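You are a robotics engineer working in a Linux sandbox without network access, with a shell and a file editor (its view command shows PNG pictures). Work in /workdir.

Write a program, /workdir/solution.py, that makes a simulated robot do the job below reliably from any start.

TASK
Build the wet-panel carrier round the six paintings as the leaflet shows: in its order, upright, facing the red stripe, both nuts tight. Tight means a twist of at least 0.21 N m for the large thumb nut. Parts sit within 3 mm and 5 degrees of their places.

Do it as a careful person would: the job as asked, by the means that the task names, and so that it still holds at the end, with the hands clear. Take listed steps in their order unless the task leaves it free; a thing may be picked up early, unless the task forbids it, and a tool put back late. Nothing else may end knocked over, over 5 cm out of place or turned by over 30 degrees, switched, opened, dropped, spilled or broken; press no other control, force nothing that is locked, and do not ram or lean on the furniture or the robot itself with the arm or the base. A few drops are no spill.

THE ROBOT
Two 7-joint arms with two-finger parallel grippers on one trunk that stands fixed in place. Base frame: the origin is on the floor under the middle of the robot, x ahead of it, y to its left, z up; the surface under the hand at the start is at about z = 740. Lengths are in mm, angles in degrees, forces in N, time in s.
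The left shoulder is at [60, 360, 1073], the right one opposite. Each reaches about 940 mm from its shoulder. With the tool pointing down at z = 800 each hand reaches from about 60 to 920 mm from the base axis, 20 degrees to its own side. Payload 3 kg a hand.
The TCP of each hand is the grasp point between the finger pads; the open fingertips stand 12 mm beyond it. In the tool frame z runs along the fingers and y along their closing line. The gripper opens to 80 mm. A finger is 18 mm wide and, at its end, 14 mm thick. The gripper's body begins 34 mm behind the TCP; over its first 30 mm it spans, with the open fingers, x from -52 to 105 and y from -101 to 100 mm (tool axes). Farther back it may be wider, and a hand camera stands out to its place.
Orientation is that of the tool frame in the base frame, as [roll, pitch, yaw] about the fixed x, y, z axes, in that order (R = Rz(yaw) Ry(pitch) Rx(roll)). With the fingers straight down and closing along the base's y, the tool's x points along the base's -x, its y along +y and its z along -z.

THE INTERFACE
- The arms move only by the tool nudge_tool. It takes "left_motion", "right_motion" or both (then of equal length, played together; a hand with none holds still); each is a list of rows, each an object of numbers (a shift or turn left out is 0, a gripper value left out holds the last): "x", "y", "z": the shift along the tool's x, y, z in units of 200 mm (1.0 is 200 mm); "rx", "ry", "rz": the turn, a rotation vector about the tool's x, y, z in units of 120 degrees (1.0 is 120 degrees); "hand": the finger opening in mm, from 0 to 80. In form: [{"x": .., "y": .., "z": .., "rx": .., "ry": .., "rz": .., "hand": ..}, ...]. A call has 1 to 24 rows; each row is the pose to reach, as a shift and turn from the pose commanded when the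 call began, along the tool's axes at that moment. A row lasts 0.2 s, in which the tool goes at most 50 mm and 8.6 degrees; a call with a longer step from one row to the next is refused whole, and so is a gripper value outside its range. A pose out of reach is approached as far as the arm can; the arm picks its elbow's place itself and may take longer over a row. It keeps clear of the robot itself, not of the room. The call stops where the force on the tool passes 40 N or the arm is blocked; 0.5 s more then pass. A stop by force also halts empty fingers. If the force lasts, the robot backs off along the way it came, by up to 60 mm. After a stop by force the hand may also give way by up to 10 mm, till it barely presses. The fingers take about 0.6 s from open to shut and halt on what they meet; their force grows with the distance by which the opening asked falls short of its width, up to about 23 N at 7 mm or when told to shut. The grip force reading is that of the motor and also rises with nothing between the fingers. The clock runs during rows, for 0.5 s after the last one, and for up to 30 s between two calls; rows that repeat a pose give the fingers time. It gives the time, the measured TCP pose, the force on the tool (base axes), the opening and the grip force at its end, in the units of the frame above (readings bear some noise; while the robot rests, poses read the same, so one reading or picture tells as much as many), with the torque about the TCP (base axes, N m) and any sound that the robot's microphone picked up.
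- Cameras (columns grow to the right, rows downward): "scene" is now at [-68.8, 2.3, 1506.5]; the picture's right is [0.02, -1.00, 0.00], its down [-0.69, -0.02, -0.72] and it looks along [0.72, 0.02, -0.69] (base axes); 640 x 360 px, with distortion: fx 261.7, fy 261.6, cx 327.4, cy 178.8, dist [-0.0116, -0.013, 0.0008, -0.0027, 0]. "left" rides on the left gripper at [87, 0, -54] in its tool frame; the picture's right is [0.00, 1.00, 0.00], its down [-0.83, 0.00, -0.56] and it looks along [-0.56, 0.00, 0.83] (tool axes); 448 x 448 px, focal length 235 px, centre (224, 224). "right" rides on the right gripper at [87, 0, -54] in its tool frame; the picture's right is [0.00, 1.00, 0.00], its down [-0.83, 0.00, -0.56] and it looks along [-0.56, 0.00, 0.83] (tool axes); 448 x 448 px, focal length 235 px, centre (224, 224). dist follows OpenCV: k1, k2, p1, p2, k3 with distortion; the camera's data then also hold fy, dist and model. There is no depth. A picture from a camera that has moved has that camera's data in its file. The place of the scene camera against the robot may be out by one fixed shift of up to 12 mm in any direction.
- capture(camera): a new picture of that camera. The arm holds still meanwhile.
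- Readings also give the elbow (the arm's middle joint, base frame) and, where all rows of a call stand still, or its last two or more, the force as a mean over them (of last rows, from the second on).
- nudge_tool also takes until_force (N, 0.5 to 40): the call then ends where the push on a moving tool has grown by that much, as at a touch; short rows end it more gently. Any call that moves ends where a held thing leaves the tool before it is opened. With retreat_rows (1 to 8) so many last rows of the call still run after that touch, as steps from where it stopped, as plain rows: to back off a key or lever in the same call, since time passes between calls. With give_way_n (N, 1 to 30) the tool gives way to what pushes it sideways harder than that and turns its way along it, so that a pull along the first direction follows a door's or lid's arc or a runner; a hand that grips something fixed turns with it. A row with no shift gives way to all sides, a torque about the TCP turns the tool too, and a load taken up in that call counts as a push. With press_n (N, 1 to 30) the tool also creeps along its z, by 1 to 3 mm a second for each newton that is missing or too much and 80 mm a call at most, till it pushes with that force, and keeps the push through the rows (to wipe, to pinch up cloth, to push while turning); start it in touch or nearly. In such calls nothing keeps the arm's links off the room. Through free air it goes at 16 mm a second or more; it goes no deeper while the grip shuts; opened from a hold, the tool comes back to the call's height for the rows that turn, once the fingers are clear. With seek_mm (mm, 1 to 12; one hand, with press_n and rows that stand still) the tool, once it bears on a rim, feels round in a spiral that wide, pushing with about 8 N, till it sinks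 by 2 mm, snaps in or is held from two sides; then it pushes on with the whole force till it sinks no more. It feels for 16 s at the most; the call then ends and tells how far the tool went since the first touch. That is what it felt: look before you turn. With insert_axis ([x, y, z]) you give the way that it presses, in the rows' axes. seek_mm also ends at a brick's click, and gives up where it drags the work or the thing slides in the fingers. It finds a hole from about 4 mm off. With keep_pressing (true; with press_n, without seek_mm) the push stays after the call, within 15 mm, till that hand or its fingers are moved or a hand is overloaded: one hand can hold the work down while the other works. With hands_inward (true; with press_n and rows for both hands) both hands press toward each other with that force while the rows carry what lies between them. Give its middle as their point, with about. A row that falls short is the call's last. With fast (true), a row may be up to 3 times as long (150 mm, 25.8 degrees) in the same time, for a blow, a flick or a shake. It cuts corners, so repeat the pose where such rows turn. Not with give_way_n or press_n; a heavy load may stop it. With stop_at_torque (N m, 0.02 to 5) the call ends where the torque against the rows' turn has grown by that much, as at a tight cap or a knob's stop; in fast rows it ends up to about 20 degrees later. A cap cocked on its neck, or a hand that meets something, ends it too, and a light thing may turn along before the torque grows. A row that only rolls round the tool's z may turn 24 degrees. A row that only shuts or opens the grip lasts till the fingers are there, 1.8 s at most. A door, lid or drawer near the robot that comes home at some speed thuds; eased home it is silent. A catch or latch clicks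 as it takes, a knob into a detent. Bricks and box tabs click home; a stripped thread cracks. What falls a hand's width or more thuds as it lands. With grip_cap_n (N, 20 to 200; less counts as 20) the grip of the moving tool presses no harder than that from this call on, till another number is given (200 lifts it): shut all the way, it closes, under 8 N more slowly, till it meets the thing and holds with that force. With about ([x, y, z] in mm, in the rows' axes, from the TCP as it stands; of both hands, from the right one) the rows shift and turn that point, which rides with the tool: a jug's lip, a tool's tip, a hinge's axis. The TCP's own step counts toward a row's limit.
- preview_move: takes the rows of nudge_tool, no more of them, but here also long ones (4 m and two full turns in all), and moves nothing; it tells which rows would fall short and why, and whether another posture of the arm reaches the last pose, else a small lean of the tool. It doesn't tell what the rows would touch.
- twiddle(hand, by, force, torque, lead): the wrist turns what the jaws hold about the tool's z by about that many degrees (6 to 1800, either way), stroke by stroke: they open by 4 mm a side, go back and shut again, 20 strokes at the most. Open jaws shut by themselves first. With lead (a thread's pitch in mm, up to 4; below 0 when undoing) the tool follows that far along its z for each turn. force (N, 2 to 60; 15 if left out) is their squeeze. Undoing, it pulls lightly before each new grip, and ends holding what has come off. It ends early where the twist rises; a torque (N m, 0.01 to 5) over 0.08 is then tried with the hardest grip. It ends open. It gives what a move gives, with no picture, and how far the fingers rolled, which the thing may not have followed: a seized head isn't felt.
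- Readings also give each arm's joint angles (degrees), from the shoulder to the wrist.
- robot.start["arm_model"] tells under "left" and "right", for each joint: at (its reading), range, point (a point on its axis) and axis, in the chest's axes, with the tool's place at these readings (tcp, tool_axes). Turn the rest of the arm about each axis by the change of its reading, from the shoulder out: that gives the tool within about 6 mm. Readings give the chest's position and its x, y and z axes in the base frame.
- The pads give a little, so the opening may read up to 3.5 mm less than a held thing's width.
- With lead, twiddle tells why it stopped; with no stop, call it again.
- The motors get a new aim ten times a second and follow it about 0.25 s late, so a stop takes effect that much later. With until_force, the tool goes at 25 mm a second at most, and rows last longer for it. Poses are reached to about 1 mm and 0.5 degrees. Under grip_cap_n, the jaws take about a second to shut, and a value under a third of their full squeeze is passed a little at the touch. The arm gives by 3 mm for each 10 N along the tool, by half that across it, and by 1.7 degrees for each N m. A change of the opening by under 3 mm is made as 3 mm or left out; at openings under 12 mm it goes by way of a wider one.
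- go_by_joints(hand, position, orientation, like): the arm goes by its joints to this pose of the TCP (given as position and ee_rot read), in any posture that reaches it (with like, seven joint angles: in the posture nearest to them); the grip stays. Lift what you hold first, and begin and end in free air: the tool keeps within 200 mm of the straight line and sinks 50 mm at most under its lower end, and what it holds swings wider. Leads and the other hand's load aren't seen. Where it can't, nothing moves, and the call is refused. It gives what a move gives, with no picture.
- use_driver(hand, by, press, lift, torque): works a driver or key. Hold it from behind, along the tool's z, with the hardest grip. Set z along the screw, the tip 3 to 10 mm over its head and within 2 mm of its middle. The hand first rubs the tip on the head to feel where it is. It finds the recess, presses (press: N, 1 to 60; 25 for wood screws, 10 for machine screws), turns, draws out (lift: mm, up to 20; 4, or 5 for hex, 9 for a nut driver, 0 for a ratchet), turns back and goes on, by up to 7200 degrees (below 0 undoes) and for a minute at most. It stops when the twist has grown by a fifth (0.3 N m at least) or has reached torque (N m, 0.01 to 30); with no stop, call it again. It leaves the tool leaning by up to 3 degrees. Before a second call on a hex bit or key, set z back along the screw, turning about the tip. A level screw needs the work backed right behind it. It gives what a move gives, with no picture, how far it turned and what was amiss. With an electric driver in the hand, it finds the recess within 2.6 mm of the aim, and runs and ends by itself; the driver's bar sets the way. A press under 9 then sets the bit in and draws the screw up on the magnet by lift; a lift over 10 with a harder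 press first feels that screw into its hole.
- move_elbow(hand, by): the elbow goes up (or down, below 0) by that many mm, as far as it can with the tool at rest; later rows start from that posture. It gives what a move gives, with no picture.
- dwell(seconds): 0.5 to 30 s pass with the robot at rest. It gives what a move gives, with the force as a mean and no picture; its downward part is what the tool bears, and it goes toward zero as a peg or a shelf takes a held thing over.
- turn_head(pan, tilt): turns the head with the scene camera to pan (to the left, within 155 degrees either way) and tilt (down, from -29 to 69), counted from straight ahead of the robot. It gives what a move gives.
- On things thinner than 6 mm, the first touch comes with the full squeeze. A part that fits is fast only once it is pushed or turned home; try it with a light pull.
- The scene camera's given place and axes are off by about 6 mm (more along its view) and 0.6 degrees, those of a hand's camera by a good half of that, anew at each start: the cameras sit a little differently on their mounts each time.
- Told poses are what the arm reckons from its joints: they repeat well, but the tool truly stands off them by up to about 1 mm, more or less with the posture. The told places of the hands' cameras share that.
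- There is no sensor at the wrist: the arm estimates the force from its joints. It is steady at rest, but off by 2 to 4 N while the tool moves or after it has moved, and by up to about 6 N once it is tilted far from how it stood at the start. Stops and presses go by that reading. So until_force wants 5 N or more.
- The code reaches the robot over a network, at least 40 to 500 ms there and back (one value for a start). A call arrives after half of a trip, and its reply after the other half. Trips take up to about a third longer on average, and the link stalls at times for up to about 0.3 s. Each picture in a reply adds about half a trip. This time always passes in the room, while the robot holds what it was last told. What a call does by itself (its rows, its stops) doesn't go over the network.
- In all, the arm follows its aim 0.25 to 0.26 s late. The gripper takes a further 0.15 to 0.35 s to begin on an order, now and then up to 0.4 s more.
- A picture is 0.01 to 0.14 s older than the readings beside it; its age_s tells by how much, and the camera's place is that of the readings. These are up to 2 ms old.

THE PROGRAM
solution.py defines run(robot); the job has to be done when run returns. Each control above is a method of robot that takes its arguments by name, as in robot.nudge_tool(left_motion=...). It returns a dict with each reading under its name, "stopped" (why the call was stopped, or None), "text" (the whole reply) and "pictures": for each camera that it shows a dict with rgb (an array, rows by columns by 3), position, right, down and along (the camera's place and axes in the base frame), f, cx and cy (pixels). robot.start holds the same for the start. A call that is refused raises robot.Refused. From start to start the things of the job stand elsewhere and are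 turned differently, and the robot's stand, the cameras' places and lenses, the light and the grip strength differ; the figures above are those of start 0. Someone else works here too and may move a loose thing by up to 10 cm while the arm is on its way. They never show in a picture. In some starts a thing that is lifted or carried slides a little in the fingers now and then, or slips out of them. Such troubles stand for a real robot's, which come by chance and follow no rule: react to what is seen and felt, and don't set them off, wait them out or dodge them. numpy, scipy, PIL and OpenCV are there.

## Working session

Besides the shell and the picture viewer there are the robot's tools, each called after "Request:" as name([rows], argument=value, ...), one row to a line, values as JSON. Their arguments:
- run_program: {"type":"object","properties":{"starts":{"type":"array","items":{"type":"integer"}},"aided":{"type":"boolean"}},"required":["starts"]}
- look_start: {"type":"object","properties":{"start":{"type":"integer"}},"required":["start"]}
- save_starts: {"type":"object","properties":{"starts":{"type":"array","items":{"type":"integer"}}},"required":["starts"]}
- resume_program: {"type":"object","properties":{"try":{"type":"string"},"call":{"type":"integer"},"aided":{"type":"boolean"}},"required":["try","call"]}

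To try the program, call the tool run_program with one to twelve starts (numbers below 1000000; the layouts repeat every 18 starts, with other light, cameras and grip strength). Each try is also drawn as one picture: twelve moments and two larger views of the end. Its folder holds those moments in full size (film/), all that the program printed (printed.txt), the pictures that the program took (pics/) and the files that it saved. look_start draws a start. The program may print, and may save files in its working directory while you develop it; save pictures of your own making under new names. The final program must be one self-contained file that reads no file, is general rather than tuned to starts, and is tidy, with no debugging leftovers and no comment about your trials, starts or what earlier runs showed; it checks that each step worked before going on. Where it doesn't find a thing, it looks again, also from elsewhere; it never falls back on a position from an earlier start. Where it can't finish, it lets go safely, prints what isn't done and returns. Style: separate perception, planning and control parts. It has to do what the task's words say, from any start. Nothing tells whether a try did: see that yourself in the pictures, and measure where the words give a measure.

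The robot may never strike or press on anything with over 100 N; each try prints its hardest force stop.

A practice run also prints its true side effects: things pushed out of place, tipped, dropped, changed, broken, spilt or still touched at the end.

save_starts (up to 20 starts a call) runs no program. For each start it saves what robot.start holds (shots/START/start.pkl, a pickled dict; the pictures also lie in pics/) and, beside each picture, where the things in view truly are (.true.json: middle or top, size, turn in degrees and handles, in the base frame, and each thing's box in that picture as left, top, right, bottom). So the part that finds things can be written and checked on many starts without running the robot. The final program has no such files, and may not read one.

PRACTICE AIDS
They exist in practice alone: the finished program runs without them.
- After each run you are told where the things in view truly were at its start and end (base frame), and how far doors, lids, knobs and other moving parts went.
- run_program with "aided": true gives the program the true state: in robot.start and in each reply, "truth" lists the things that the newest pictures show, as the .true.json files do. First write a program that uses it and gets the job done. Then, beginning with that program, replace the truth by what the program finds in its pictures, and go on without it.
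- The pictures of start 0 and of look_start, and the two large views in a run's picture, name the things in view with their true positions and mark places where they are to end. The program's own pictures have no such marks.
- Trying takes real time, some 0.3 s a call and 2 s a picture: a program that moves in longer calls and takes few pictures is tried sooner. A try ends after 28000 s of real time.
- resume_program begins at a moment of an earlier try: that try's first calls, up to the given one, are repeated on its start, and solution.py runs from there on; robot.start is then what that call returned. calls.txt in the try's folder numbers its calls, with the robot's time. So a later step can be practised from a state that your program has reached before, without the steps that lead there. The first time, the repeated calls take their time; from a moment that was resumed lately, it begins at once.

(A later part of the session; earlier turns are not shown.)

View /workdir/tmp/a.png

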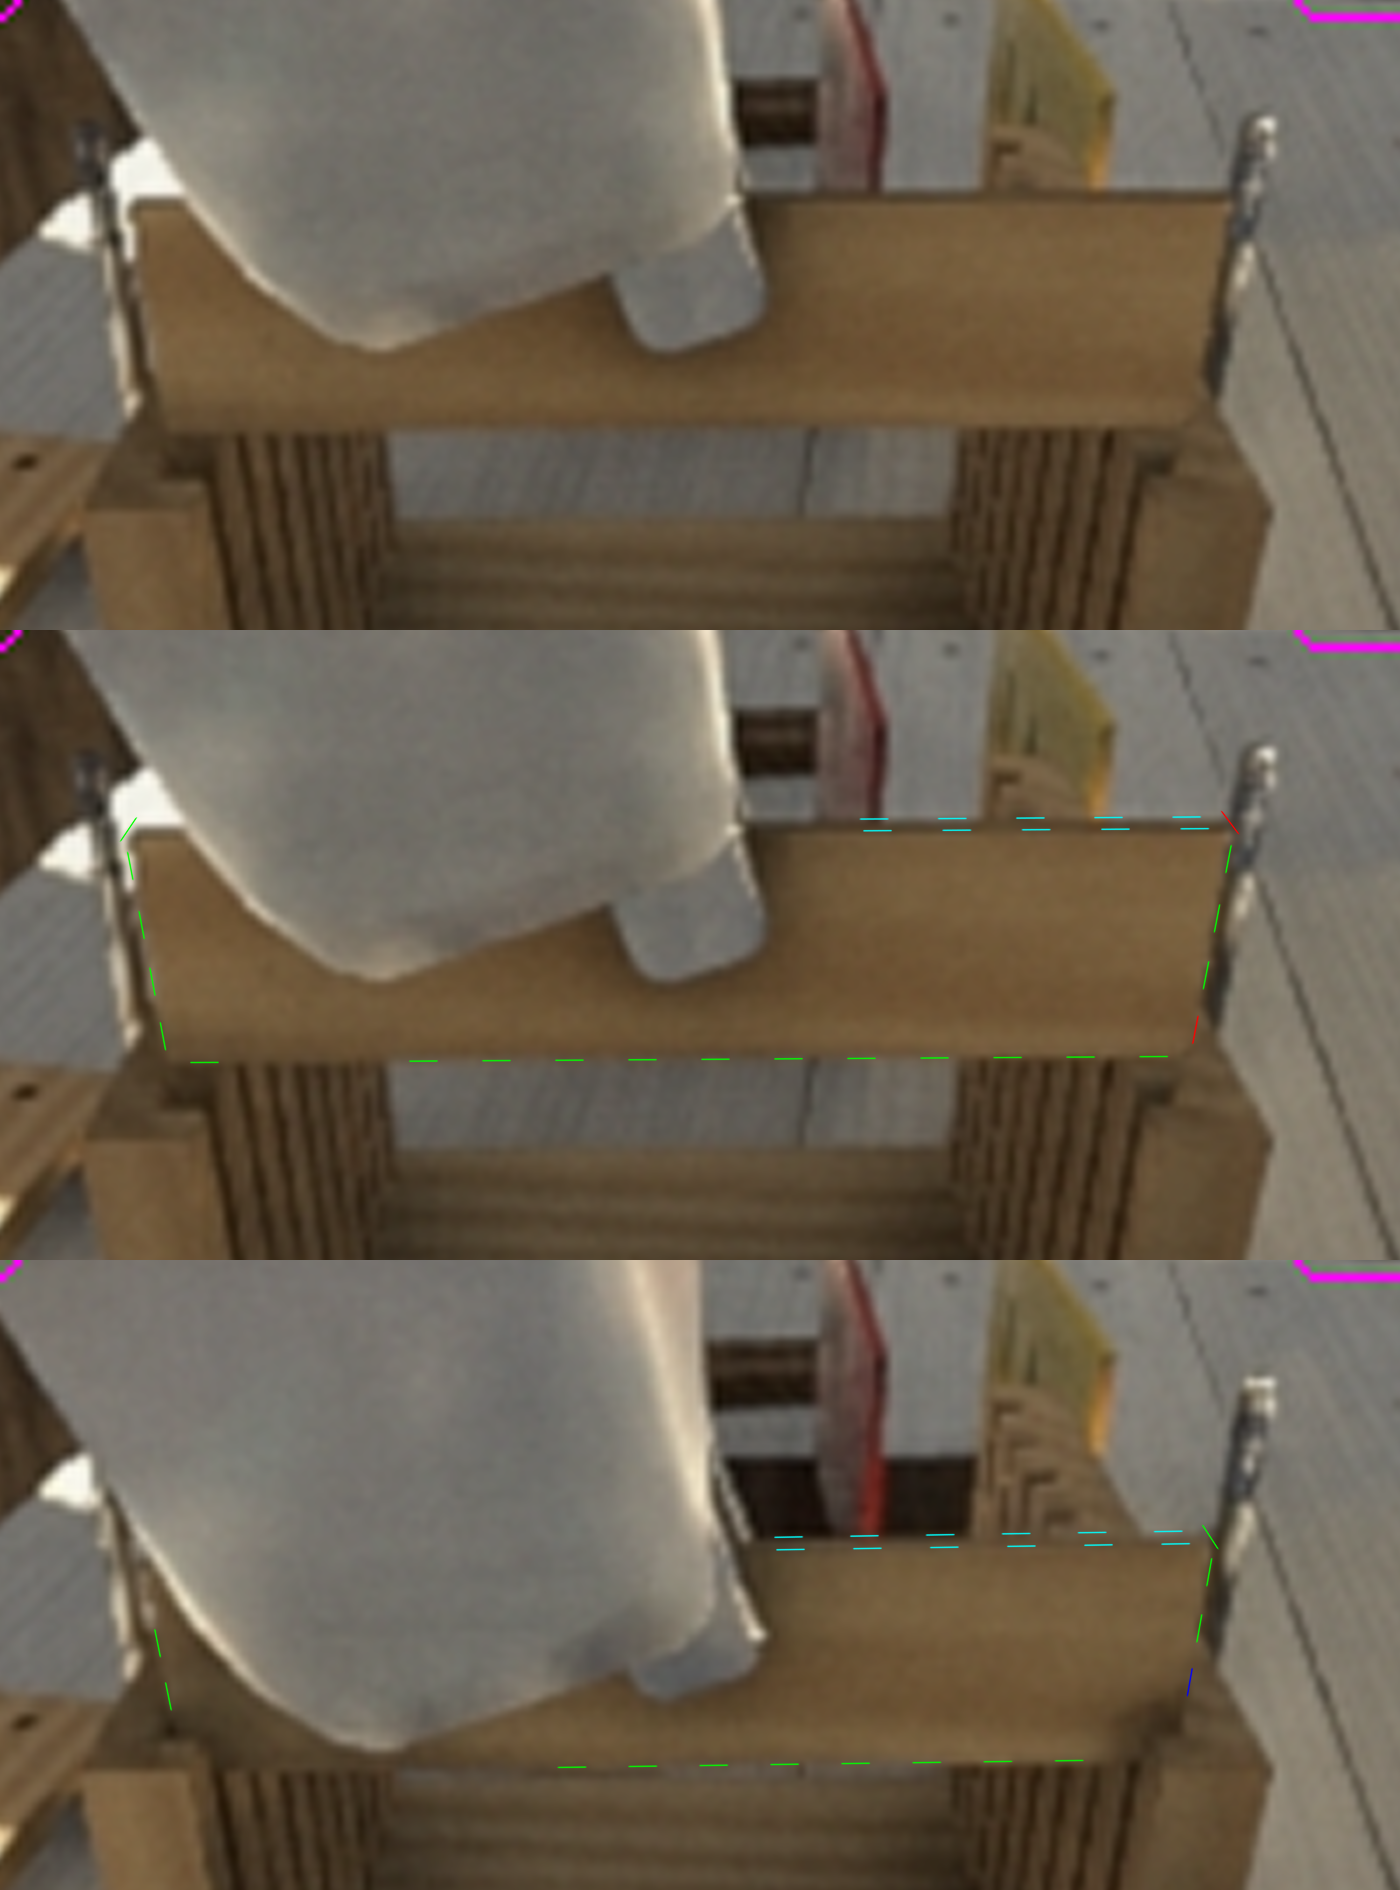

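```bash
cd /workdir; ls; ls src dev runs; wc -l src/* dev/*; cat src/a_model.py
```

```text
__pycache__
dev
pics
runs
shots
solution.py
src
start0
tmp
dev:
__pycache__
e1.py
e2.py
e3.py
e4.py
e5.py
e6.py
e7.py
h.py
lib0.py
mk.sh
sheet.py
show.py
t1.py
t10.py
t11.py
t2.py
t3.py
t4.py
t5.py
t6.py
t7.py
t8.py
t9.py
truth.py
x.py

runs:
002_start1
003_start0
004_start16
006_start16
007_start0
008_start3
009_start3
010_start8
011_start3
012_start3
013_start3
014_start3
015_start3
016_start3
017_start3
018_start3

src:
a_model.py
b_vision.py
d_geometry.py
f_control.py
    274 src/a_model.py
    264 src/b_vision.py
    219 src/d_geometry.py
    136 src/f_control.py
      0 dev/__pycache__
      9 dev/e1.py
     26 dev/e2.py
     15 dev/e3.py
     19 dev/e4.py
     43 dev/e5.py
     19 dev/e6.py
     23 dev/e7.py
     95 dev/h.py
     54 dev/lib0.py
      2 dev/mk.sh
     18 dev/sheet.py
     11 dev/show.py
     23 dev/t1.py
      7 dev/t10.py
      5 dev/t11.py
     48 dev/t2.py
     19 dev/t3.py
      5 dev/t4.py
      8 dev/t5.py
      3 dev/t6.py
     16 dev/t7.py
     16 dev/t8.py
      5 dev/t9.py
      8 dev/truth.py
     73 dev/x.py
   1463 total
"""Builds the wet-panel carrier round its six paintings, as the leaflet shows.

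Parts of the program:
  models      the shapes of the parts and of the hand
  perception  finds the parts in pictures and fits their poses to the edges seen
  planning    reach, clearance and the choice of grips and of the place to work at
  control     arm and gripper moves
  the job     the leaflet's steps, each one checked before the next begins

Lengths are in mm and angles in degrees, unless a name or a comment says otherwise.
"""
import itertools

import cv2
import numpy as np
from scipy.ndimage import gaussian_filter1d, map_coordinates
from scipy.optimize import linear_sum_assignment
from scipy.spatial import cKDTree
from scipy.spatial.transform import Rotation

# =====================================================================================
# Models
# =====================================================================================

X, Y, Z = np.eye(3)
HANDS = ("left", "right")
TABLE = 740.0


def unit(v):
    return v / np.linalg.norm(v, axis=-1, keepdims=True)


def wrap(angle, period=360.0):
    return (angle + period / 2) % period - period / 2


def frame(x=0.0, y=0.0, z=0.0, yaw=0.0, pitch=0.0, roll=0.0):
    pose = np.eye(4)
    pose[:3, :3] = Rotation.from_euler("xyz", [roll, pitch, yaw], degrees=True).as_matrix()
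    pose[:3, 3] = x, y, z
    return pose


def from_twist(twist):
    """Pose from a shift and a rotation vector (degrees)."""
    pose = np.eye(4)
    pose[:3, :3] = Rotation.from_rotvec(twist[3:], degrees=True).as_matrix()
    pose[:3, 3] = twist[:3]
    return pose


def to_twist(pose):
    return np.r_[pose[:3, 3], Rotation.from_matrix(pose[:3, :3]).as_rotvec(degrees=True)]


def inverse(pose):
    back = np.eye(4)
    back[:3, :3] = pose[:3, :3].T
    back[:3, 3] = -pose[:3, :3].T @ pose[:3, 3]
    return back


def apply(pose, points):
    return np.asarray(points, float) @ pose[:3, :3].T + pose[:3, 3]


def yaw_of(pose):
    return np.degrees(np.arctan2(pose[1, 0], pose[0, 0]))


def tilt_of(pose):
    """Angle between a part's own upward axis and the vertical."""
    return np.degrees(np.arccos(np.clip(pose[2, 2], -1, 1)))


def raised(pose, height):
    return frame(z=height) @ pose


class Shape:
    """A part as solid boxes, which hide things, and short pieces of edge, which show in pictures.

    A piece has a middle, a direction, a length, the way to its darker side if that is
    known, and a radius if it is the axis of a round bar, of which the outline shows.
    """

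    PIECE = 11.0

    def __init__(self):
        self.boxes = np.zeros((0, 2, 3))
        self.pieces = np.zeros((0, 11))
        self.outer = None

    def solid(self, low, high):
        self.boxes = np.concatenate([self.boxes, [np.sort([low, high], axis=0)]])
        return self

    def edge(self, start, end, dark=(0, 0, 0), radius=0.0):
        start, end = np.array(start, float), np.array(end, float)
        length = np.linalg.norm(end - start)
        count = int(np.ceil(length / self.PIECE))
        rows = [np.r_[start + (end - start) * (i + 0.5) / count, (end - start) / length, length / count, dark, radius]
                for i in range(count)]
        self.pieces = np.vstack([self.pieces, rows])
        return self

    def outline(self, corners, dark_inside=False):
        corners = np.array(corners, float)
        for start, end in zip(corners, np.roll(corners, -1, axis=0)):
            self.edge(start, end, unit(corners.mean(0) - (start + end) / 2) * dark_inside)
        return self

    def rectangle(self, x0, x1, y0, y1, z, dark_inside=False):
        return self.outline([(x0, y0, z), (x1, y0, z), (x1, y1, z), (x0, y1, z)], dark_inside)

    def circle(self, x, y, z, radius, count, dark_inside=False):
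        angles = np.arange(count) * 2 * np.pi / count
        reach = radius * (1 + 1 / np.cos(np.pi / count)) / 2
        return self.outline([(x + reach * np.cos(a), y + reach * np.sin(a), z) for a in angles], dark_inside)

    def block(self, x0, x1, y0, y1, z0, z1):
        self.solid((x0, y0, z0), (x1, y1, z1))
        self.rectangle(x0, x1, y0, y1, z0).rectangle(x0, x1, y0, y1, z1)
        for x, y in itertools.product((x0, x1), (y0, y1)):
            self.edge((x, y, z0), (x, y, z1))
        return self

    def round_bar(self, start, end, radius):
        return self.edge(start, end, radius=radius).edge(start, end, radius=-radius)

    def within(self, *boxes):
        """Sets the boxes that a hand has to keep clear of, where they differ from the solid ones."""
        self.outer = np.array(boxes, float)
        return self

    @property
    def hull(self):
        return self.boxes if self.outer is None else self.outer

    @property
    def bounds(self):
        return self.boxes[:, 0].min(0), self.boxes[:, 1].max(0)


# Each part has its origin in the middle of the face that it stands on. The floor's stripe and the
# painted side of a panel look along -y, the grooves of a wall along +x.
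FLOOR_TOP = 15.0
ROD_X, ROD_TOP = 101.0, 153.0
WALL_X = 77.6
WALL_HEIGHT, TENON = 108.0, 9.0
GROOVE_Y = 63.0 - 18.0 * np.arange(8)
GROOVE_WIDTH, GROOVE_MOUTH, GROOVE_DEPTH = 4.9, 6.2, 6.0
PAINTING_HEIGHT, GUARD_HEIGHT = 100.0, 36.0
BAR_HEIGHT, PLATE_HEIGHT, HANDLE_HEIGHT, NUT_HEIGHT = 12.0, 5.0, 55.0, 14.0
GRIP_RADIUS, GRIP_HEIGHT = 6.2, 46.5
STAND_HEIGHT = 16.0
SLOT_Y, SLOT_FLOOR = (-80.0, -40.0, 20.0, 80.0), 5.0


def floor_shape():
    shape = Shape().block(-116, 116, -83, 83, 0, FLOOR_TOP)
    for side in (-1, 1):
        shape.rectangle(side * WALL_X - 4.35, side * WALL_X + 4.35, -50.3, 50.3, FLOOR_TOP, dark_inside=True)
        shape.solid((side * ROD_X - 2.1, -2.1, FLOOR_TOP), (side * ROD_X + 2.1, 2.1, ROD_TOP))
        shape.round_bar((side * ROD_X, 0, FLOOR_TOP), (side * ROD_X, 0, ROD_TOP - 2), 3.0)
    shape.edge((-60, -74, FLOOR_TOP), (60, -74, FLOOR_TOP), dark=-Y)
    return shape.within(shape.boxes[0], *[((x - 3, -3, 0), (x + 3, 3, ROD_TOP)) for x in (-ROD_X, ROD_X)])


def wall_shape():
    root = 8 - GROOVE_DEPTH
    shape = Shape().solid((-8, -76, 0), (root, 76, WALL_HEIGHT)).block(-4, 4, -50, 50, -TENON, 0)
    limits = np.r_[-76, np.sort(np.r_[GROOVE_Y - GROOVE_WIDTH / 2, GROOVE_Y + GROOVE_WIDTH / 2]), 76]
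    for z in (0, WALL_HEIGHT):
        shape.edge((-8, -76, z), (-8, 76, z)).edge((-8, -76, z), (8, -76, z)).edge((-8, 76, z), (8, 76, z))
    for y in (-76, 76):
        shape.edge((-8, y, 0), (-8, y, WALL_HEIGHT))
    for y0, y1 in limits.reshape(-1, 2):
        shape.solid((root, y0, 0), (8, y1, WALL_HEIGHT))
        shape.edge((8, y0, 0), (8, y1, 0)).edge((8, y0, WALL_HEIGHT), (8, y1, WALL_HEIGHT))
        for y, outward in ((y0, -Y), (y1, Y)):
            shape.edge((8, y, 0), (8, y, WALL_HEIGHT))
            if abs(y) < 76:
                lip = y - outward[1] * (GROOVE_MOUTH - GROOVE_WIDTH) / 2
                shape.edge((root, lip, WALL_HEIGHT), (8, lip, WALL_HEIGHT), dark=outward)
    for y in GROOVE_Y:
        shape.edge((root, y - GROOVE_WIDTH / 2, WALL_HEIGHT), (root, y + GROOVE_WIDTH / 2, WALL_HEIGHT), dark=X)
    return shape.within(((-8, -76, 0), (8, 76, WALL_HEIGHT)), ((-4, -50, -TENON), (4, 50, 0)))


def bar_shape():
    shape = Shape().block(-116, 116, -24, 24, 0, BAR_HEIGHT)
    for side in (-1, 1):
        shape.circle(side * ROD_X, 0, BAR_HEIGHT, 3.5, 8, dark_inside=True)
    return shape


def handle_shape():
    shape = Shape().block(-116, 116, -13, 13, 0, PLATE_HEIGHT)
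    axis = GRIP_HEIGHT
    shape.round_bar((-34, 0, axis), (34, 0, axis), GRIP_RADIUS).solid((-50, -4.9, axis - 4.9), (50, 4.9, axis + 4.9))
    for side in (-1, 1):
        shape.circle(side * ROD_X, 0, PLATE_HEIGHT, 3.5, 8)
        shape.solid((side * 44, -6, PLATE_HEIGHT), (side * 57, 6, axis))
    return shape.within(shape.boxes[0], ((-57, -7, 0), (57, 7, HANDLE_HEIGHT)))


def nut_shape():
    shape = Shape().solid((-12.8, -5.3, 0), (12.8, 5.3, NUT_HEIGHT)).solid((-5.3, -12.8, 0), (5.3, 12.8, NUT_HEIGHT))
    shape.solid((-9.8, -9.8, 0), (9.8, 9.8, NUT_HEIGHT))
    shape.circle(0, 0, NUT_HEIGHT, 3.0, 8, dark_inside=True).circle(0, 0, NUT_HEIGHT, 13.8, 16).circle(0, 0, 4, 13.8, 16)
    return shape.round_bar((0, 0, 5), (0, 0, NUT_HEIGHT - 1), 14.0).within(((-14, -14, 0), (14, 14, NUT_HEIGHT)))


SHAPES = {
    "floor": floor_shape(),
    "wall": wall_shape(),
    "guard": Shape().block(-75, 75, -2, 2, 0, GUARD_HEIGHT),
    "painting": Shape().block(-75, 75, -2, 2, 0, PAINTING_HEIGHT),
    "bar": bar_shape(),
    "handle": handle_shape(),
    "nut": nut_shape(),
    "stand": Shape().block(-22, 22, -65, 65, 0, STAND_HEIGHT),
    "rack": Shape().block(-60, 60, -95, 95, 0, 20),
}

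# The hand camera in the tool frame: picture's right, picture's down, line of sight, place.
CAMERA_MOUNT = np.array([[0, -0.8274, -0.5616, 86.6], [1, 0, 0, 0], [0, -0.5616, 0.8274, -53.6], [0, 0, 0, 1]])


def finger_boxes(gap):
    """The two fingers in the tool frame: pads, sloping shanks and roots."""
    boxes = []
    for side in (-1, 1):
        for half, inner, outer, top, bottom in ((9.2, 0, 14.5, -8, 12), (10, 4, 21, -16, -6), (11, 8, 28, -25, -14), (13, 8, 38, -46, -23)):
            boxes.append(np.sort([(-half, side * (gap / 2 + inner), top), (half, side * (gap / 2 + outer), bottom)], 0))
    return np.array(boxes)


# Palm (lower and upper), wrist, camera and the camera's strut.
PALM_BOXES = np.array([[(-21, -102, -60), (21, 102, -34)], [(-28, -102, -104), (28, 102, -60)],
                       [(-48, -66, -215), (48, 66, -104)], [(74, -16, -86), (113, 16, -46)],
                       [(25, -8, -102), (90, 8, -62)]], float)


class Part:
    """A thing on the table: its pose counts from its parent, which is another part, a hand's name or None."""

    def __init__(self, kind, pose, parent=None, name=None):
        self.kind, self.shape, self.pose, self.parent = kind, SHAPES[kind], pose, parent
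        self.name = name or kind

    def world(self, tools=None):
        """Pose in the base frame; tools gives the poses of the hands by name."""
        if self.parent is None:
            return self.pose
        if isinstance(self.parent, Part):
            return self.parent.world(tools) @ self.pose
        return tools[self.parent] @ self.pose

    def attach(self, parent, tools=None):
        """Let the part ride with another parent from now on, where it is."""
        pose = self.world(tools)
        self.parent, self.pose = parent, np.eye(4)
        self.pose = inverse(self.world(tools)) @ pose

    @property
    def holder(self):
        """The name of the hand that carries the part, or None."""
        return self.parent.holder if isinstance(self.parent, Part) else self.parent

    def rides_on(self, other):
        return self is other or (isinstance(self.parent, Part) and self.parent.rides_on(other))wc: dev/__pycache__: Is a directory
```

```bash
cd /workdir; cat src/b_vision.py
```

```text
# =====================================================================================
# Perception: fitting poses to edges
# =====================================================================================

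class Camera:
    """What has been learnt about how a camera sits on its mount, as a pose in its told frame."""

    def __init__(self, name):
        self.name, self.pose = name, np.eye(4)


class View:
    """One picture, with the state of both hands at its time."""

    def __init__(self, camera, picture, tools, gaps):
        self.camera, self.tools, self.gaps = camera, dict(tools), dict(gaps)
        self.focal = np.array([picture["f"], picture.get("fy", picture["f"])], float)
        self.centre = np.array([picture["cx"], picture["cy"]], float) - 0.5
        rgb = np.asarray(picture["rgb"])
        if "dist" in picture:
            matrix = np.array([[self.focal[0], 0, self.centre[0]], [0, self.focal[1], self.centre[1]], [0, 0, 1]])
            rgb = cv2.undistort(rgb, matrix, np.asarray(picture["dist"], float))
        self.rgb = rgb.astype(np.float32)
        self.size = np.array(rgb.shape[1::-1])
        self.told = camera_pose(picture)
        self.pose = np.eye(4)
        self.free = np.ones(rgb.shape[:2], bool)
        if camera.name in HANDS:
            self.tools[camera.name] = self.told @ inverse(CAMERA_MOUNT)
            self._mask_fingers()

    @property
    def eye(self):
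        """The camera's pose: as told, with the mount's correction and this picture's own."""
        return self.told @ self.camera.pose @ self.pose

    def project(self, points, eye=None):
        local = apply(inverse(self.eye if eye is None else eye), points)
        depth = np.maximum(local[..., 2], 1.0)
        return local[..., :2] / depth[..., None] * self.focal + self.centre, depth

    def shows(self, pixels, margin=3):
        inside = ((pixels >= margin) & (pixels < self.size - 1 - margin)).all(-1)
        index = np.where(inside[..., None], np.round(pixels), 0).astype(int)
        return inside & self.free[index[..., 1], index[..., 0]]

    def sample(self, pixels, image=None):
        flat = np.asarray(pixels, np.float32).reshape(len(pixels), -1, 2)
        values = cv2.remap(self.rgb if image is None else image, flat[..., 0], flat[..., 1], cv2.INTER_LINEAR,
                           borderMode=cv2.BORDER_REPLICATE)
        return values.reshape(pixels.shape[:-1] + values.shape[2:])

    def _mask_fingers(self):
        mask = np.zeros(self.free.shape, np.uint8)
        for box in finger_boxes(self.gaps[self.camera.name]):
            pixels, _ = self.project(box_corners(box), CAMERA_MOUNT @ self.camera.pose)
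            cv2.fillConvexPoly(mask, cv2.convexHull(np.round(pixels).astype(np.int32)), 1)
        mask[-40:] = 1
        self.free = cv2.dilate(mask, np.ones((7, 7), np.uint8)) == 0


def camera_pose(picture):
    pose = np.eye(4)
    pose[:3, :3] = Rotation.from_matrix(np.column_stack([picture[k] for k in ("right", "down", "along")])).as_matrix()
    pose[:3, 3] = picture["position"]
    return pose


def box_corners(box):
    return np.array(list(itertools.product(*box.T)))


def hidden(points, view, parts):
    """Which of the points lie behind a part or behind the other hand."""
    solids = [(part.world(view.tools), part.shape.boxes) for part in parts]
    solids += [(view.tools[hand], np.concatenate([finger_boxes(view.gaps[hand]), PALM_BOXES]))
               for hand in HANDS if hand != view.camera.name]
    blocked = np.zeros(len(points), bool)
    for pose, boxes in solids:
        back = inverse(pose)
        start = apply(back, points)
        ray = apply(back, view.eye[:3, 3]) - start
        ray[np.abs(ray) < 1e-6] = 1e-6
        hull = np.array([[boxes[:, 0].min(0), boxes[:, 1].max(0)]])
        near = np.flatnonzero(crosses(start, ray, hull) & ~blocked)
        blocked[near] = crosses(start[near], ray[near], boxes + [[0.15], [-0.15]])
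    return blocked


def crosses(start, ray, boxes):
    ends = (boxes[None] - start[:, None, None]) / ray[:, None, None]
    enter, leave = ends.min(2).max(2), ends.max(2).min(2)
    return ((enter < leave) & (leave > 0) & (enter < 1)).any(1)


class Edges:
    """The pieces of edge that a view should show, and the contrast found across each of them."""

    STEP = 0.5

    def __init__(self, view, parts, scene, reach):
        self.view, self.parts = view, parts
        eye = view.eye[:3, 3]
        columns = []
        for index, part in enumerate(parts):
            pose, pieces = part.world(view.tools), part.shape.pieces
            middle, along = apply(pose, pieces[:, :3]), pieces[:, 3:6] @ pose[:3, :3].T
            middle += pieces[:, 10:] * unit(np.cross(along, eye - middle) + 1e-9)
            columns.append(np.c_[middle, along * pieces[:, 6:7], pieces[:, 7:10] @ pose[:3, :3].T,
                                 apply(inverse(pose), middle), np.full(len(pieces), index)])
        table = np.vstack(columns)
        pixel, depth = view.project(table[:, :3])
        span = view.project(table[:, :3] + table[:, 3:6] / 2)[0] - view.project(table[:, :3] - table[:, 3:6] / 2)[0]
        length = np.linalg.norm(span, axis=1)
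        keep = np.flatnonzero((depth > 25) & (length > 1.5) & view.shows(pixel - span * 0.4) & view.shows(pixel + span * 0.4))
        for shift in (-0.3, 0.3):
            keep = keep[~hidden(table[keep, :3] + shift * table[keep, 3:6], view, scene)]
        table, self.pixel, span, length = table[keep], pixel[keep], span[keep], length[keep]
        self.local, self.owner = table[:, 9:12], table[:, 12].astype(int)
        self.normal = span[:, ::-1] * [1, -1] / length[:, None]
        self.offsets = np.arange(-reach, reach + 0.1, self.STEP)
        self.weight = np.minimum(length / 8, 1.0)
        self.contrast = np.zeros((len(keep), len(self.offsets)))
        if len(keep):
            self.weight *= np.where(self._crowded(), 0.15, 1.0)
            darker = ((view.project(table[:, :3] + table[:, 6:9])[0] - self.pixel) * self.normal).sum(1)
            self.contrast = self._contrast(span, np.sign(np.round(darker, 2)))

    def _crowded(self):
        """Pieces that run so close beside another that the two blur into one."""
        first, second = cKDTree(self.pixel).query_pairs(9.0, output_type="ndarray").T
        across = np.abs(((self.pixel[first] - self.pixel[second]) * self.normal[first]).sum(1))
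        close = (np.abs((self.normal[first] * self.normal[second]).sum(1)) > 0.95) & (across < 2.6) & (across > 0.15)
        crowded = np.zeros(len(self.pixel), bool)
        crowded[first[close]] = crowded[second[close]] = True
        return crowded

    def _contrast(self, span, darker):
        offsets = np.arange(self.offsets[0] - 2.5, self.offsets[-1] + 2.6, self.STEP)
        grid = (self.pixel[:, None, None] + offsets[None, :, None, None] * self.normal[:, None, None]
                + np.linspace(-0.38, 0.38, 7)[None, None, :, None] * span[:, None, None])
        profile = self.view.sample(grid).mean(2)
        slope = gaussian_filter1d(profile, 0.6 / self.STEP, axis=1, order=1)[:, 5:-5] / self.STEP
        light, warm, green = np.moveaxis(slope @ OPPONENT, -1, 0)
        contrast = np.sqrt(light ** 2 + warm ** 2 + green ** 2)
        contrast *= np.where(light * darker[:, None] > 0, 0.2, 1.0)
        return contrast * np.sqrt(150 / (profile.mean((1, 2))[:, None] + 25))

    def misfit(self):
        """Where the pieces are now expected, as offsets from where they were looked for, and in the room."""
        points = np.zeros_like(self.local)
        for index, part in enumerate(self.parts):
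            mine = self.owner == index
            points[mine] = apply(part.world(self.view.tools), self.local[mine])
        return ((self.view.project(points)[0] - self.pixel) * self.normal).sum(1), points

    def jacobian(self, points, item):
        """Change of those offsets with a twist of a part, a camera's mount or a view."""
        view, eye = self.view, self.view.eye
        local = apply(inverse(eye), points)
        scaled = self.normal * view.focal / local[:, 2:]
        gradient = np.c_[scaled, -(scaled * local[:, :2]).sum(1) / local[:, 2]] @ eye[:3, :3].T
        if isinstance(item, Part):
            pose = item.world(view.tools)
            gradient *= np.array([part.rides_on(item) for part in self.parts])[self.owner][:, None]
        else:
            pose = eye
            gradient *= -float(item is view or item is view.camera)
        return np.c_[gradient @ pose[:3, :3], np.radians(np.cross(points - pose[:3, 3], gradient)) @ pose[:3, :3]]

    def nearest(self, expected, tolerance):
        """Offset and sureness of the edge in the picture that best answers each piece."""
        contrast = self.contrast
        peak = (contrast[:, 1:-1] >= contrast[:, :-2]) & (contrast[:, 1:-1] > contrast[:, 2:])
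        closeness = np.exp(-0.5 * ((self.offsets[1:-1] - expected[:, None]) / tolerance) ** 2)
        best = np.argmax(peak * np.sqrt(contrast[:, 1:-1]) * sureness(contrast[:, 1:-1]) * closeness, axis=1) + 1
        rows = np.arange(len(best))
        before, at, after = (contrast[rows, best + k] for k in (-1, 0, 1))
        fine = np.clip(0.5 * (after - before) / np.maximum(2 * at - before - after, 1e-6), -0.5, 0.5)
        return self.offsets[best] + fine * self.STEP, sureness(at) * peak[rows, best - 1]


OPPONENT = np.array([[0.33, 0.8, 0.6], [0.34, 0.0, -1.2], [0.33, -0.8, 0.6]], np.float32)


def sureness(contrast):
    return contrast ** 2 / (contrast ** 2 + 25.0)


def moving_parts(scene, items):
    return [part for part in scene if any(part.rides_on(item) for item in items)]


def search(views, scene, part, spans, steps):
    """Moves the part to the best pose on a grid of twists in its own frame."""
    axes = [np.arange(-round(span / step), round(span / step) + 1) * step if span else [0.0]
            for span, step in zip(spans, steps)]
    twists = np.array(list(itertools.product(*axes)), np.float32)
    total = np.zeros(len(twists))
    for view in views:
        probe = Edges(view, moving_parts(scene, [part]), scene, 1)
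        if not len(probe.pixel):
            continue
        rates = np.abs(probe.jacobian(probe.misfit()[1], part))
        edges = Edges(view, probe.parts, scene, int(np.clip(np.percentile(rates @ spans, 90) + 2, 4, 45)))
        rates = edges.jacobian(edges.misfit()[1], part).astype(np.float32) / edges.STEP
        blur = max(np.median(np.abs(rates) @ (np.array(steps) * (np.array(spans) > 0))) * 0.25, 0.7)
        answer = gaussian_filter1d(sureness(edges.contrast / 1.5), blur, axis=1)
        answer = (answer - answer.mean(1, keepdims=True)) * edges.weight[:, None]
        answer[:, [0, -1]] = 0
        last = answer.shape[1] - 1
        for piece, rate in zip(answer, rates):
            total += piece[np.clip(twists @ rate + (last / 2 + 0.5), 0, last).astype(int)]
    part.pose = part.pose @ from_twist(twists[np.argmax(total - 1e-6 * np.abs(twists).sum(1))].astype(float))


def refine(views, scene, freedoms, steady=(), tolerances=(2.0, 1.0, 0.7)):
    """Fits poses to the edges. freedoms gives, for each part, camera or view, how far its six values may be off.

    Parts in steady are taken as known and help to place the cameras.
    Returns the standard error left in each of those values.
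    """
    items = list(freedoms)
    parts = moving_parts(scene, [item for item in items if isinstance(item, Part)] + list(steady))
    starts = [item.pose for item in items]
    spread = np.concatenate([freedoms[item] for item in items]).astype(float)
    loose = spread > 0
    prior = 1 / spread[loose] ** 2
    for tolerance in tolerances:
        all_edges = [Edges(view, parts, scene, int(2.5 * tolerance + 2)) for view in views]
        for _ in range(3):
            matrix = np.diag(prior)
            vector = -prior * np.concatenate([to_twist(inverse(s) @ i.pose) for s, i in zip(starts, items)])[loose]
            for edges in all_edges:
                if not len(edges.pixel):
                    continue
                expected, points = edges.misfit()
                found, sure = edges.nearest(expected, tolerance * 1.5)
                error = found - expected
                weight = edges.weight * sure / (1 + (error / (0.7 * tolerance)) ** 2) ** 2 / 0.5 ** 2
                rates = np.hstack([edges.jacobian(points, item) for item in items])[:, loose]
                matrix += rates.T @ (rates * weight[:, None])
                vector += rates.T @ (weight * error)
            step = np.zeros(len(spread))
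            step[loose] = np.linalg.solve(matrix, vector)
            for item, twist in zip(items, step.reshape(-1, 6)):
                item.pose = item.pose @ from_twist(twist)
    errors = np.zeros(len(spread))
    errors[loose] = np.sqrt(np.diag(np.linalg.inv(matrix)))
    return dict(zip(items, errors.reshape(-1, 6)))


def support(views, scene, part):
    """The share of a part's edges that the views bear out, and how many pieces of edge they should show."""
    agreed = expected = 0.0
    for view in views:
        edges = Edges(view, [part], scene, 3)
        if len(edges.pixel):
            found, sure = edges.nearest(np.zeros(len(edges.pixel)), 1.0)
            agreed += (edges.weight * np.minimum(1.4 * sure, 1) * np.exp(-0.5 * (found / 0.8) ** 2)).sum()
            expected += edges.weight.sum()
    return agreed / max(expected, 1.0), expected
```

```bash
cd /workdir; cat src/d_geometry.py
```

```text
# =====================================================================================
# Planning: reach and clearance
# =====================================================================================

SIDE = {"left": 1.0, "right": -1.0}
DOWN = np.diag([-1.0, 1.0, -1.0, 1.0])


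def tool_pose(x, y, z, yaw=0.0, lean=0.0):
    """A tool that points down. At yaw 0 its camera looks along x; a lean lowers the camera's side."""
    return frame(x, y, z, yaw, -lean) @ DOWN


def shoulder(hand):
    return np.array([60.0, 360.0 * SIDE[hand], 1073.0])


def swing_and_yaw(hand, pose):
    """The tool's lean as a rotation vector, and its yaw counted the way round that the wrist allows."""
    axis = np.cross(-Z, pose[:3, 2])
    swing = unit(axis + 1e-12) * np.degrees(np.arctan2(np.linalg.norm(axis), -pose[2, 2]))
    yaw = yaw_of(from_twist(np.r_[0, 0, 0, -swing]) @ pose @ DOWN)
    away = pose[:3, 3] - shoulder(hand)
    middle = np.degrees(np.arctan2(away[1], away[0])) - 45 * SIDE[hand]
    return swing, middle + wrap(yaw - middle)


def forearm(hand, pose):
    """The wrist's middle and the way from it to the flange, with the elbow up."""
    along = pose[:3, 2]
    flange = pose[:3, 3] - 207 * along
    heading = unit((flange - shoulder(hand)) * [1, 1, 0]) - 0.45 * Z
    outward = unit(heading - (heading @ along) * along)
    return flange - 88 * outward, outward, unit(heading)


def reach_left(hand, pose):
    """How much is to spare at the nearest of the arm's limits, in mm; a degree of a joint counts as 3."""
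    wrist, outward, heading = forearm(hand, pose)
    along = pose[:3, 2]
    stretch = np.linalg.norm(wrist - shoulder(hand))
    roll = np.degrees(np.arctan2(np.cross(-pose[:3, 0], outward) @ along, -pose[:3, 0] @ outward))
    bend = np.degrees(np.arccos(heading @ along))
    return min(719 - stretch, stretch - 230, 3 * (160 - abs(wrap(roll + 45 * SIDE[hand]))), 3 * (bend - 12))


def blend(hand, start, end, share):
    """A pose on the straight way between two poses of a tool."""
    (swing0, yaw0), (swing1, yaw1) = swing_and_yaw(hand, start), swing_and_yaw(hand, end)
    if np.linalg.norm(to_twist(inverse(start) @ end)[3:]) < 25:
        yaw1 = yaw0 + wrap(yaw1 - yaw0)
    place = start[:3, 3] + share * (end[:3, 3] - start[:3, 3])
    return from_twist(np.r_[place, swing0 + share * (swing1 - swing0)]) @ frame(yaw=yaw0 + share * (yaw1 - yaw0)) @ DOWN


def way(hand, poses, step, turn):
    """Poses along the given ones, at most a step and a turn apart; the first is left out."""
    result = []
    for start, end in zip(poses, poses[1:]):
        sample = np.abs(to_twist(inverse(start) @ blend(hand, start, end, 0.01))) * 100
        count = int(np.ceil(max(np.linalg.norm(sample[:3]) / step, np.linalg.norm(sample[3:]) / turn, 1e-3)))
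        result += [blend(hand, start, end, (k + 1) / count) for k in range(count)]
    return result


class Linkage:
    """The joints of one arm."""

    def __init__(self, model, chest):
        self.at, self.limits = np.array(model["at"]), np.array(model["range"])
        self.points, self.axes = apply(chest, model["point"]), unit(np.array(model["axis"]) @ chest[:3, :3].T)
        tool = np.eye(4)
        tool[:3, :3], tool[:3, 3] = Rotation.from_matrix(np.transpose(model["tool_axes"])).as_matrix(), model["tcp"]
        self.tool = chest @ tool

    def forward(self, angles):
        """The tool's pose at these joint angles, and its shift and turn for a degree of each joint."""
        turns = Rotation.from_rotvec(self.axes * (angles - self.at)[:, None], degrees=True).as_matrix()
        chain, points, axes = np.eye(4), [], []
        for turn, point, axis in zip(turns, self.points, self.axes):
            points.append(apply(chain, point))
            axes.append(chain[:3, :3] @ axis)
            chain = chain @ np.r_[np.c_[turn, point - turn @ point], [[0, 0, 0, 1]]]
        pose = chain @ self.tool
        return pose, np.c_[np.radians(np.cross(axes, pose[:3, 3] - np.array(points))), axes].T

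    def easy_posture(self, hand, pose):
        """The joint angles for a pose with the elbow straight above the line from shoulder to wrist."""
        angles, moved = np.array([0.0, 10, 0, 115, 0, 55, 0]), [0, 1, 3, 4, 5, 6]
        for goal in way(hand, [self.forward(angles)[0], pose], 150.0, 25.0) + [pose] * 4:
            now, rates = self.forward(angles)
            miss = np.r_[goal[:3, 3] - now[:3, 3], to_twist(goal @ inverse(now))[3:]]
            rates = rates[:, moved]
            angles[moved] += np.linalg.solve(rates.T @ rates + 0.01 * np.eye(6), rates.T @ miss)
        return np.clip(angles, *self.limits.T)


class Solids:
    """Boxes placed in the room."""

    def __init__(self, placed):
        placed = list(placed) or [(frame(z=-1000), np.zeros((1, 2, 3)))]
        self.middle = np.concatenate([apply(pose, boxes.mean(1)) for pose, boxes in placed])
        self.half = np.concatenate([(boxes[:, 1] - boxes[:, 0]) / 2 for _, boxes in placed])
        self.axes = np.concatenate([np.tile(pose[:3, :3].T, (len(boxes), 1, 1)) for pose, boxes in placed])

    @classmethod
    def of_parts(cls, parts, tools=None):
        return cls((part.world(tools), part.shape.hull) for part in parts)

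    def lowest(self):
        return (self.middle[:, 2] - (np.abs(self.axes[:, :, 2]) * self.half).sum(1)).min()

    def gap_to(self, other, enough=60.0):
        """The gap to other solids, never taken too large and no larger than enough; below 0 they overlap."""
        offset = other.middle[None] - self.middle[:, None]
        radii = np.linalg.norm(self.half, axis=1)[:, None] + np.linalg.norm(other.half, axis=1)
        i, j = np.nonzero(np.linalg.norm(offset, axis=2) < radii + enough)
        if not len(i):
            return enough
        mine, theirs = self.axes[i], other.axes[j]
        crossed = np.cross(mine[:, :, None], theirs[:, None]).reshape(-1, 9, 3)
        size = np.linalg.norm(crossed, axis=2, keepdims=True)
        tests = np.concatenate([mine, theirs, crossed / np.maximum(size, 1e-3)], axis=1)
        spans = [(np.abs(tests @ axes.transpose(0, 2, 1)) * half[:, None]).sum(2)
                 for axes, half in ((mine, self.half[i]), (theirs, other.half[j]))]
        apart = np.abs((tests * offset[i, j][:, None]).sum(2)) - spans[0] - spans[1]
        apart[:, 6:][size[..., 0] < 1e-3] = -1e3
        return min(apart.max(1).min(), enough)


def arm_boxes(hand, pose):
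    """The wrist and the forearm, roughly."""
    wrist = forearm(hand, pose)[0]
    line = wrist - shoulder(hand)
    length = np.clip(np.linalg.norm(line), 200, 718)
    ahead = (length ** 2 + 327 ** 2 - 393 ** 2) / (2 * length)
    across = unit(np.cross(Z, line))
    elbow = shoulder(hand) + ahead * unit(line) + np.sqrt(327 ** 2 - ahead ** 2) * np.cross(unit(line), across)
    link = np.eye(4)
    link[:3] = np.column_stack([unit(elbow - wrist), across, np.cross(unit(elbow - wrist), across), wrist])
    return [(pose, np.array([[(-50, -50, -290), (50, 50, -215)]], float)),
            (link, np.array([[(-55, -70, -55), (393, 70, 55)]], float))]


def other(hand):
    return HANDS[1 - HANDS.index(hand)]


class Room:
    """What one hand, and what it holds, has to keep clear of."""

    def __init__(self, hand, parts, tools, gaps, neighbours=None):
        """neighbours are the poses of the other hand to reckon with; its present one if left out."""
        self.hand, self.gap = hand, gaps[hand]
        self.load = [part for part in parts if part.holder == hand]
        self.things = Solids.of_parts([part for part in parts if part.holder is None])
        second, placed = other(hand), []
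        for pose in [tools[second]] if neighbours is None else neighbours:
            placed += [(pose, finger_boxes(gaps[second])), (pose, PALM_BOXES)] + arm_boxes(second, pose)
            placed += [(part.world({second: pose}), part.shape.hull) for part in parts if part.holder == second]
        self.neighbour = Solids(placed)

    def spare(self, pose, gap=None, loaded=True):
        """The room that is left at a pose, from the things, the table and, less a margin, the other arm."""
        placed = [(pose, finger_boxes(self.gap if gap is None else gap)), (pose, PALM_BOXES)]
        placed += [(part.world({self.hand: pose}), part.shape.hull) for part in self.load if loaded]
        solids = Solids(placed)
        return min(solids.gap_to(self.things), solids.lowest() - TABLE + 3,
                   Solids(placed + arm_boxes(self.hand, pose)).gap_to(self.neighbour) - 10)

    def clear(self, poses, wanted):
        return all(self.spare(pose) >= wanted for pose in poses)

    def routes(self, start, goal, linkage, angles):
        """Ways to a goal over the top of things, the lowest first: a rise, a swing and a descent.

        Each is given as the two poses aloft and the joint angles to swing to, or None for a straight swing.
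        """
        near = min(self.spare(start) - 2, self.spare(goal) - 2, 15.0)
        for margin, by_joints in ((35.0, True), (25.0, False), (12.0, True), (5.0, False)):
            for height in np.arange(min(start[2, 3], goal[2, 3]), 1200, 40):
                first, last = self._aloft(start, height), self._aloft(goal, height)
                posture = linkage.easy_posture(self.hand, last) if by_joints else None
                if by_joints:
                    shares = np.linspace(0, 1, int(np.abs(posture - angles).max() / 4) + 3)
                    leaving = angles + linkage.easy_posture(self.hand, first) - linkage.easy_posture(self.hand, start)
                    swing = [linkage.forward(leaving + share * (posture - leaving))[0] for share in shares]
                else:
                    swing = way(self.hand, [first, last], 25.0, 10.0)
                ends = way(self.hand, [start, first], 15.0, 10.0) + way(self.hand, [goal, last], 15.0, 10.0)
                if self.clear(swing, margin) and self.clear(ends, min(near, margin)):
                    yield first, last, posture
                    break

    def _aloft(self, pose, height):
        """The pose raised to a height and, if need be, drawn in toward the shoulder."""
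        pose = raised(pose, max(height - pose[2, 3], 0))
        line = forearm(self.hand, pose)[0] - shoulder(self.hand)
        return frame(*(-unit(line * [1, 1, 0]) * 1.2 * max(np.linalg.norm(line) - 712, 0))) @ pose


def look_pose(target, distance, heading, elevation):
    """The tool pose from which its camera looks at a point, with that heading and from that angle above."""
    pose = tool_pose(0, 0, 0, heading, 55.8 - elevation)
    eye = pose @ CAMERA_MOUNT
    pose[:3, 3] = np.asarray(target) - distance * eye[:3, 2] - eye[:3, 3]
    return pose


def viewpoints(room, target, headings, distances=(250, 300, 350), elevations=(32, 42, 55)):
    """Tool poses from which the hand can look at a point, the best first; headings are the best ways to look."""
    choices = itertools.product(headings, (0, -18, 18, -36, 36), enumerate(distances), enumerate(elevations))
    for heading, off, (_, distance), (_, elevation) in sorted(choices, key=lambda c: abs(c[1]) / 20 + c[2][0] + c[3][0]):
        pose = look_pose(target, distance, heading + off, elevation)
        if reach_left(room.hand, pose) > 15 and pose[0, 3] > 280 and room.spare(pose, 80) > 20:
            yield pose
```

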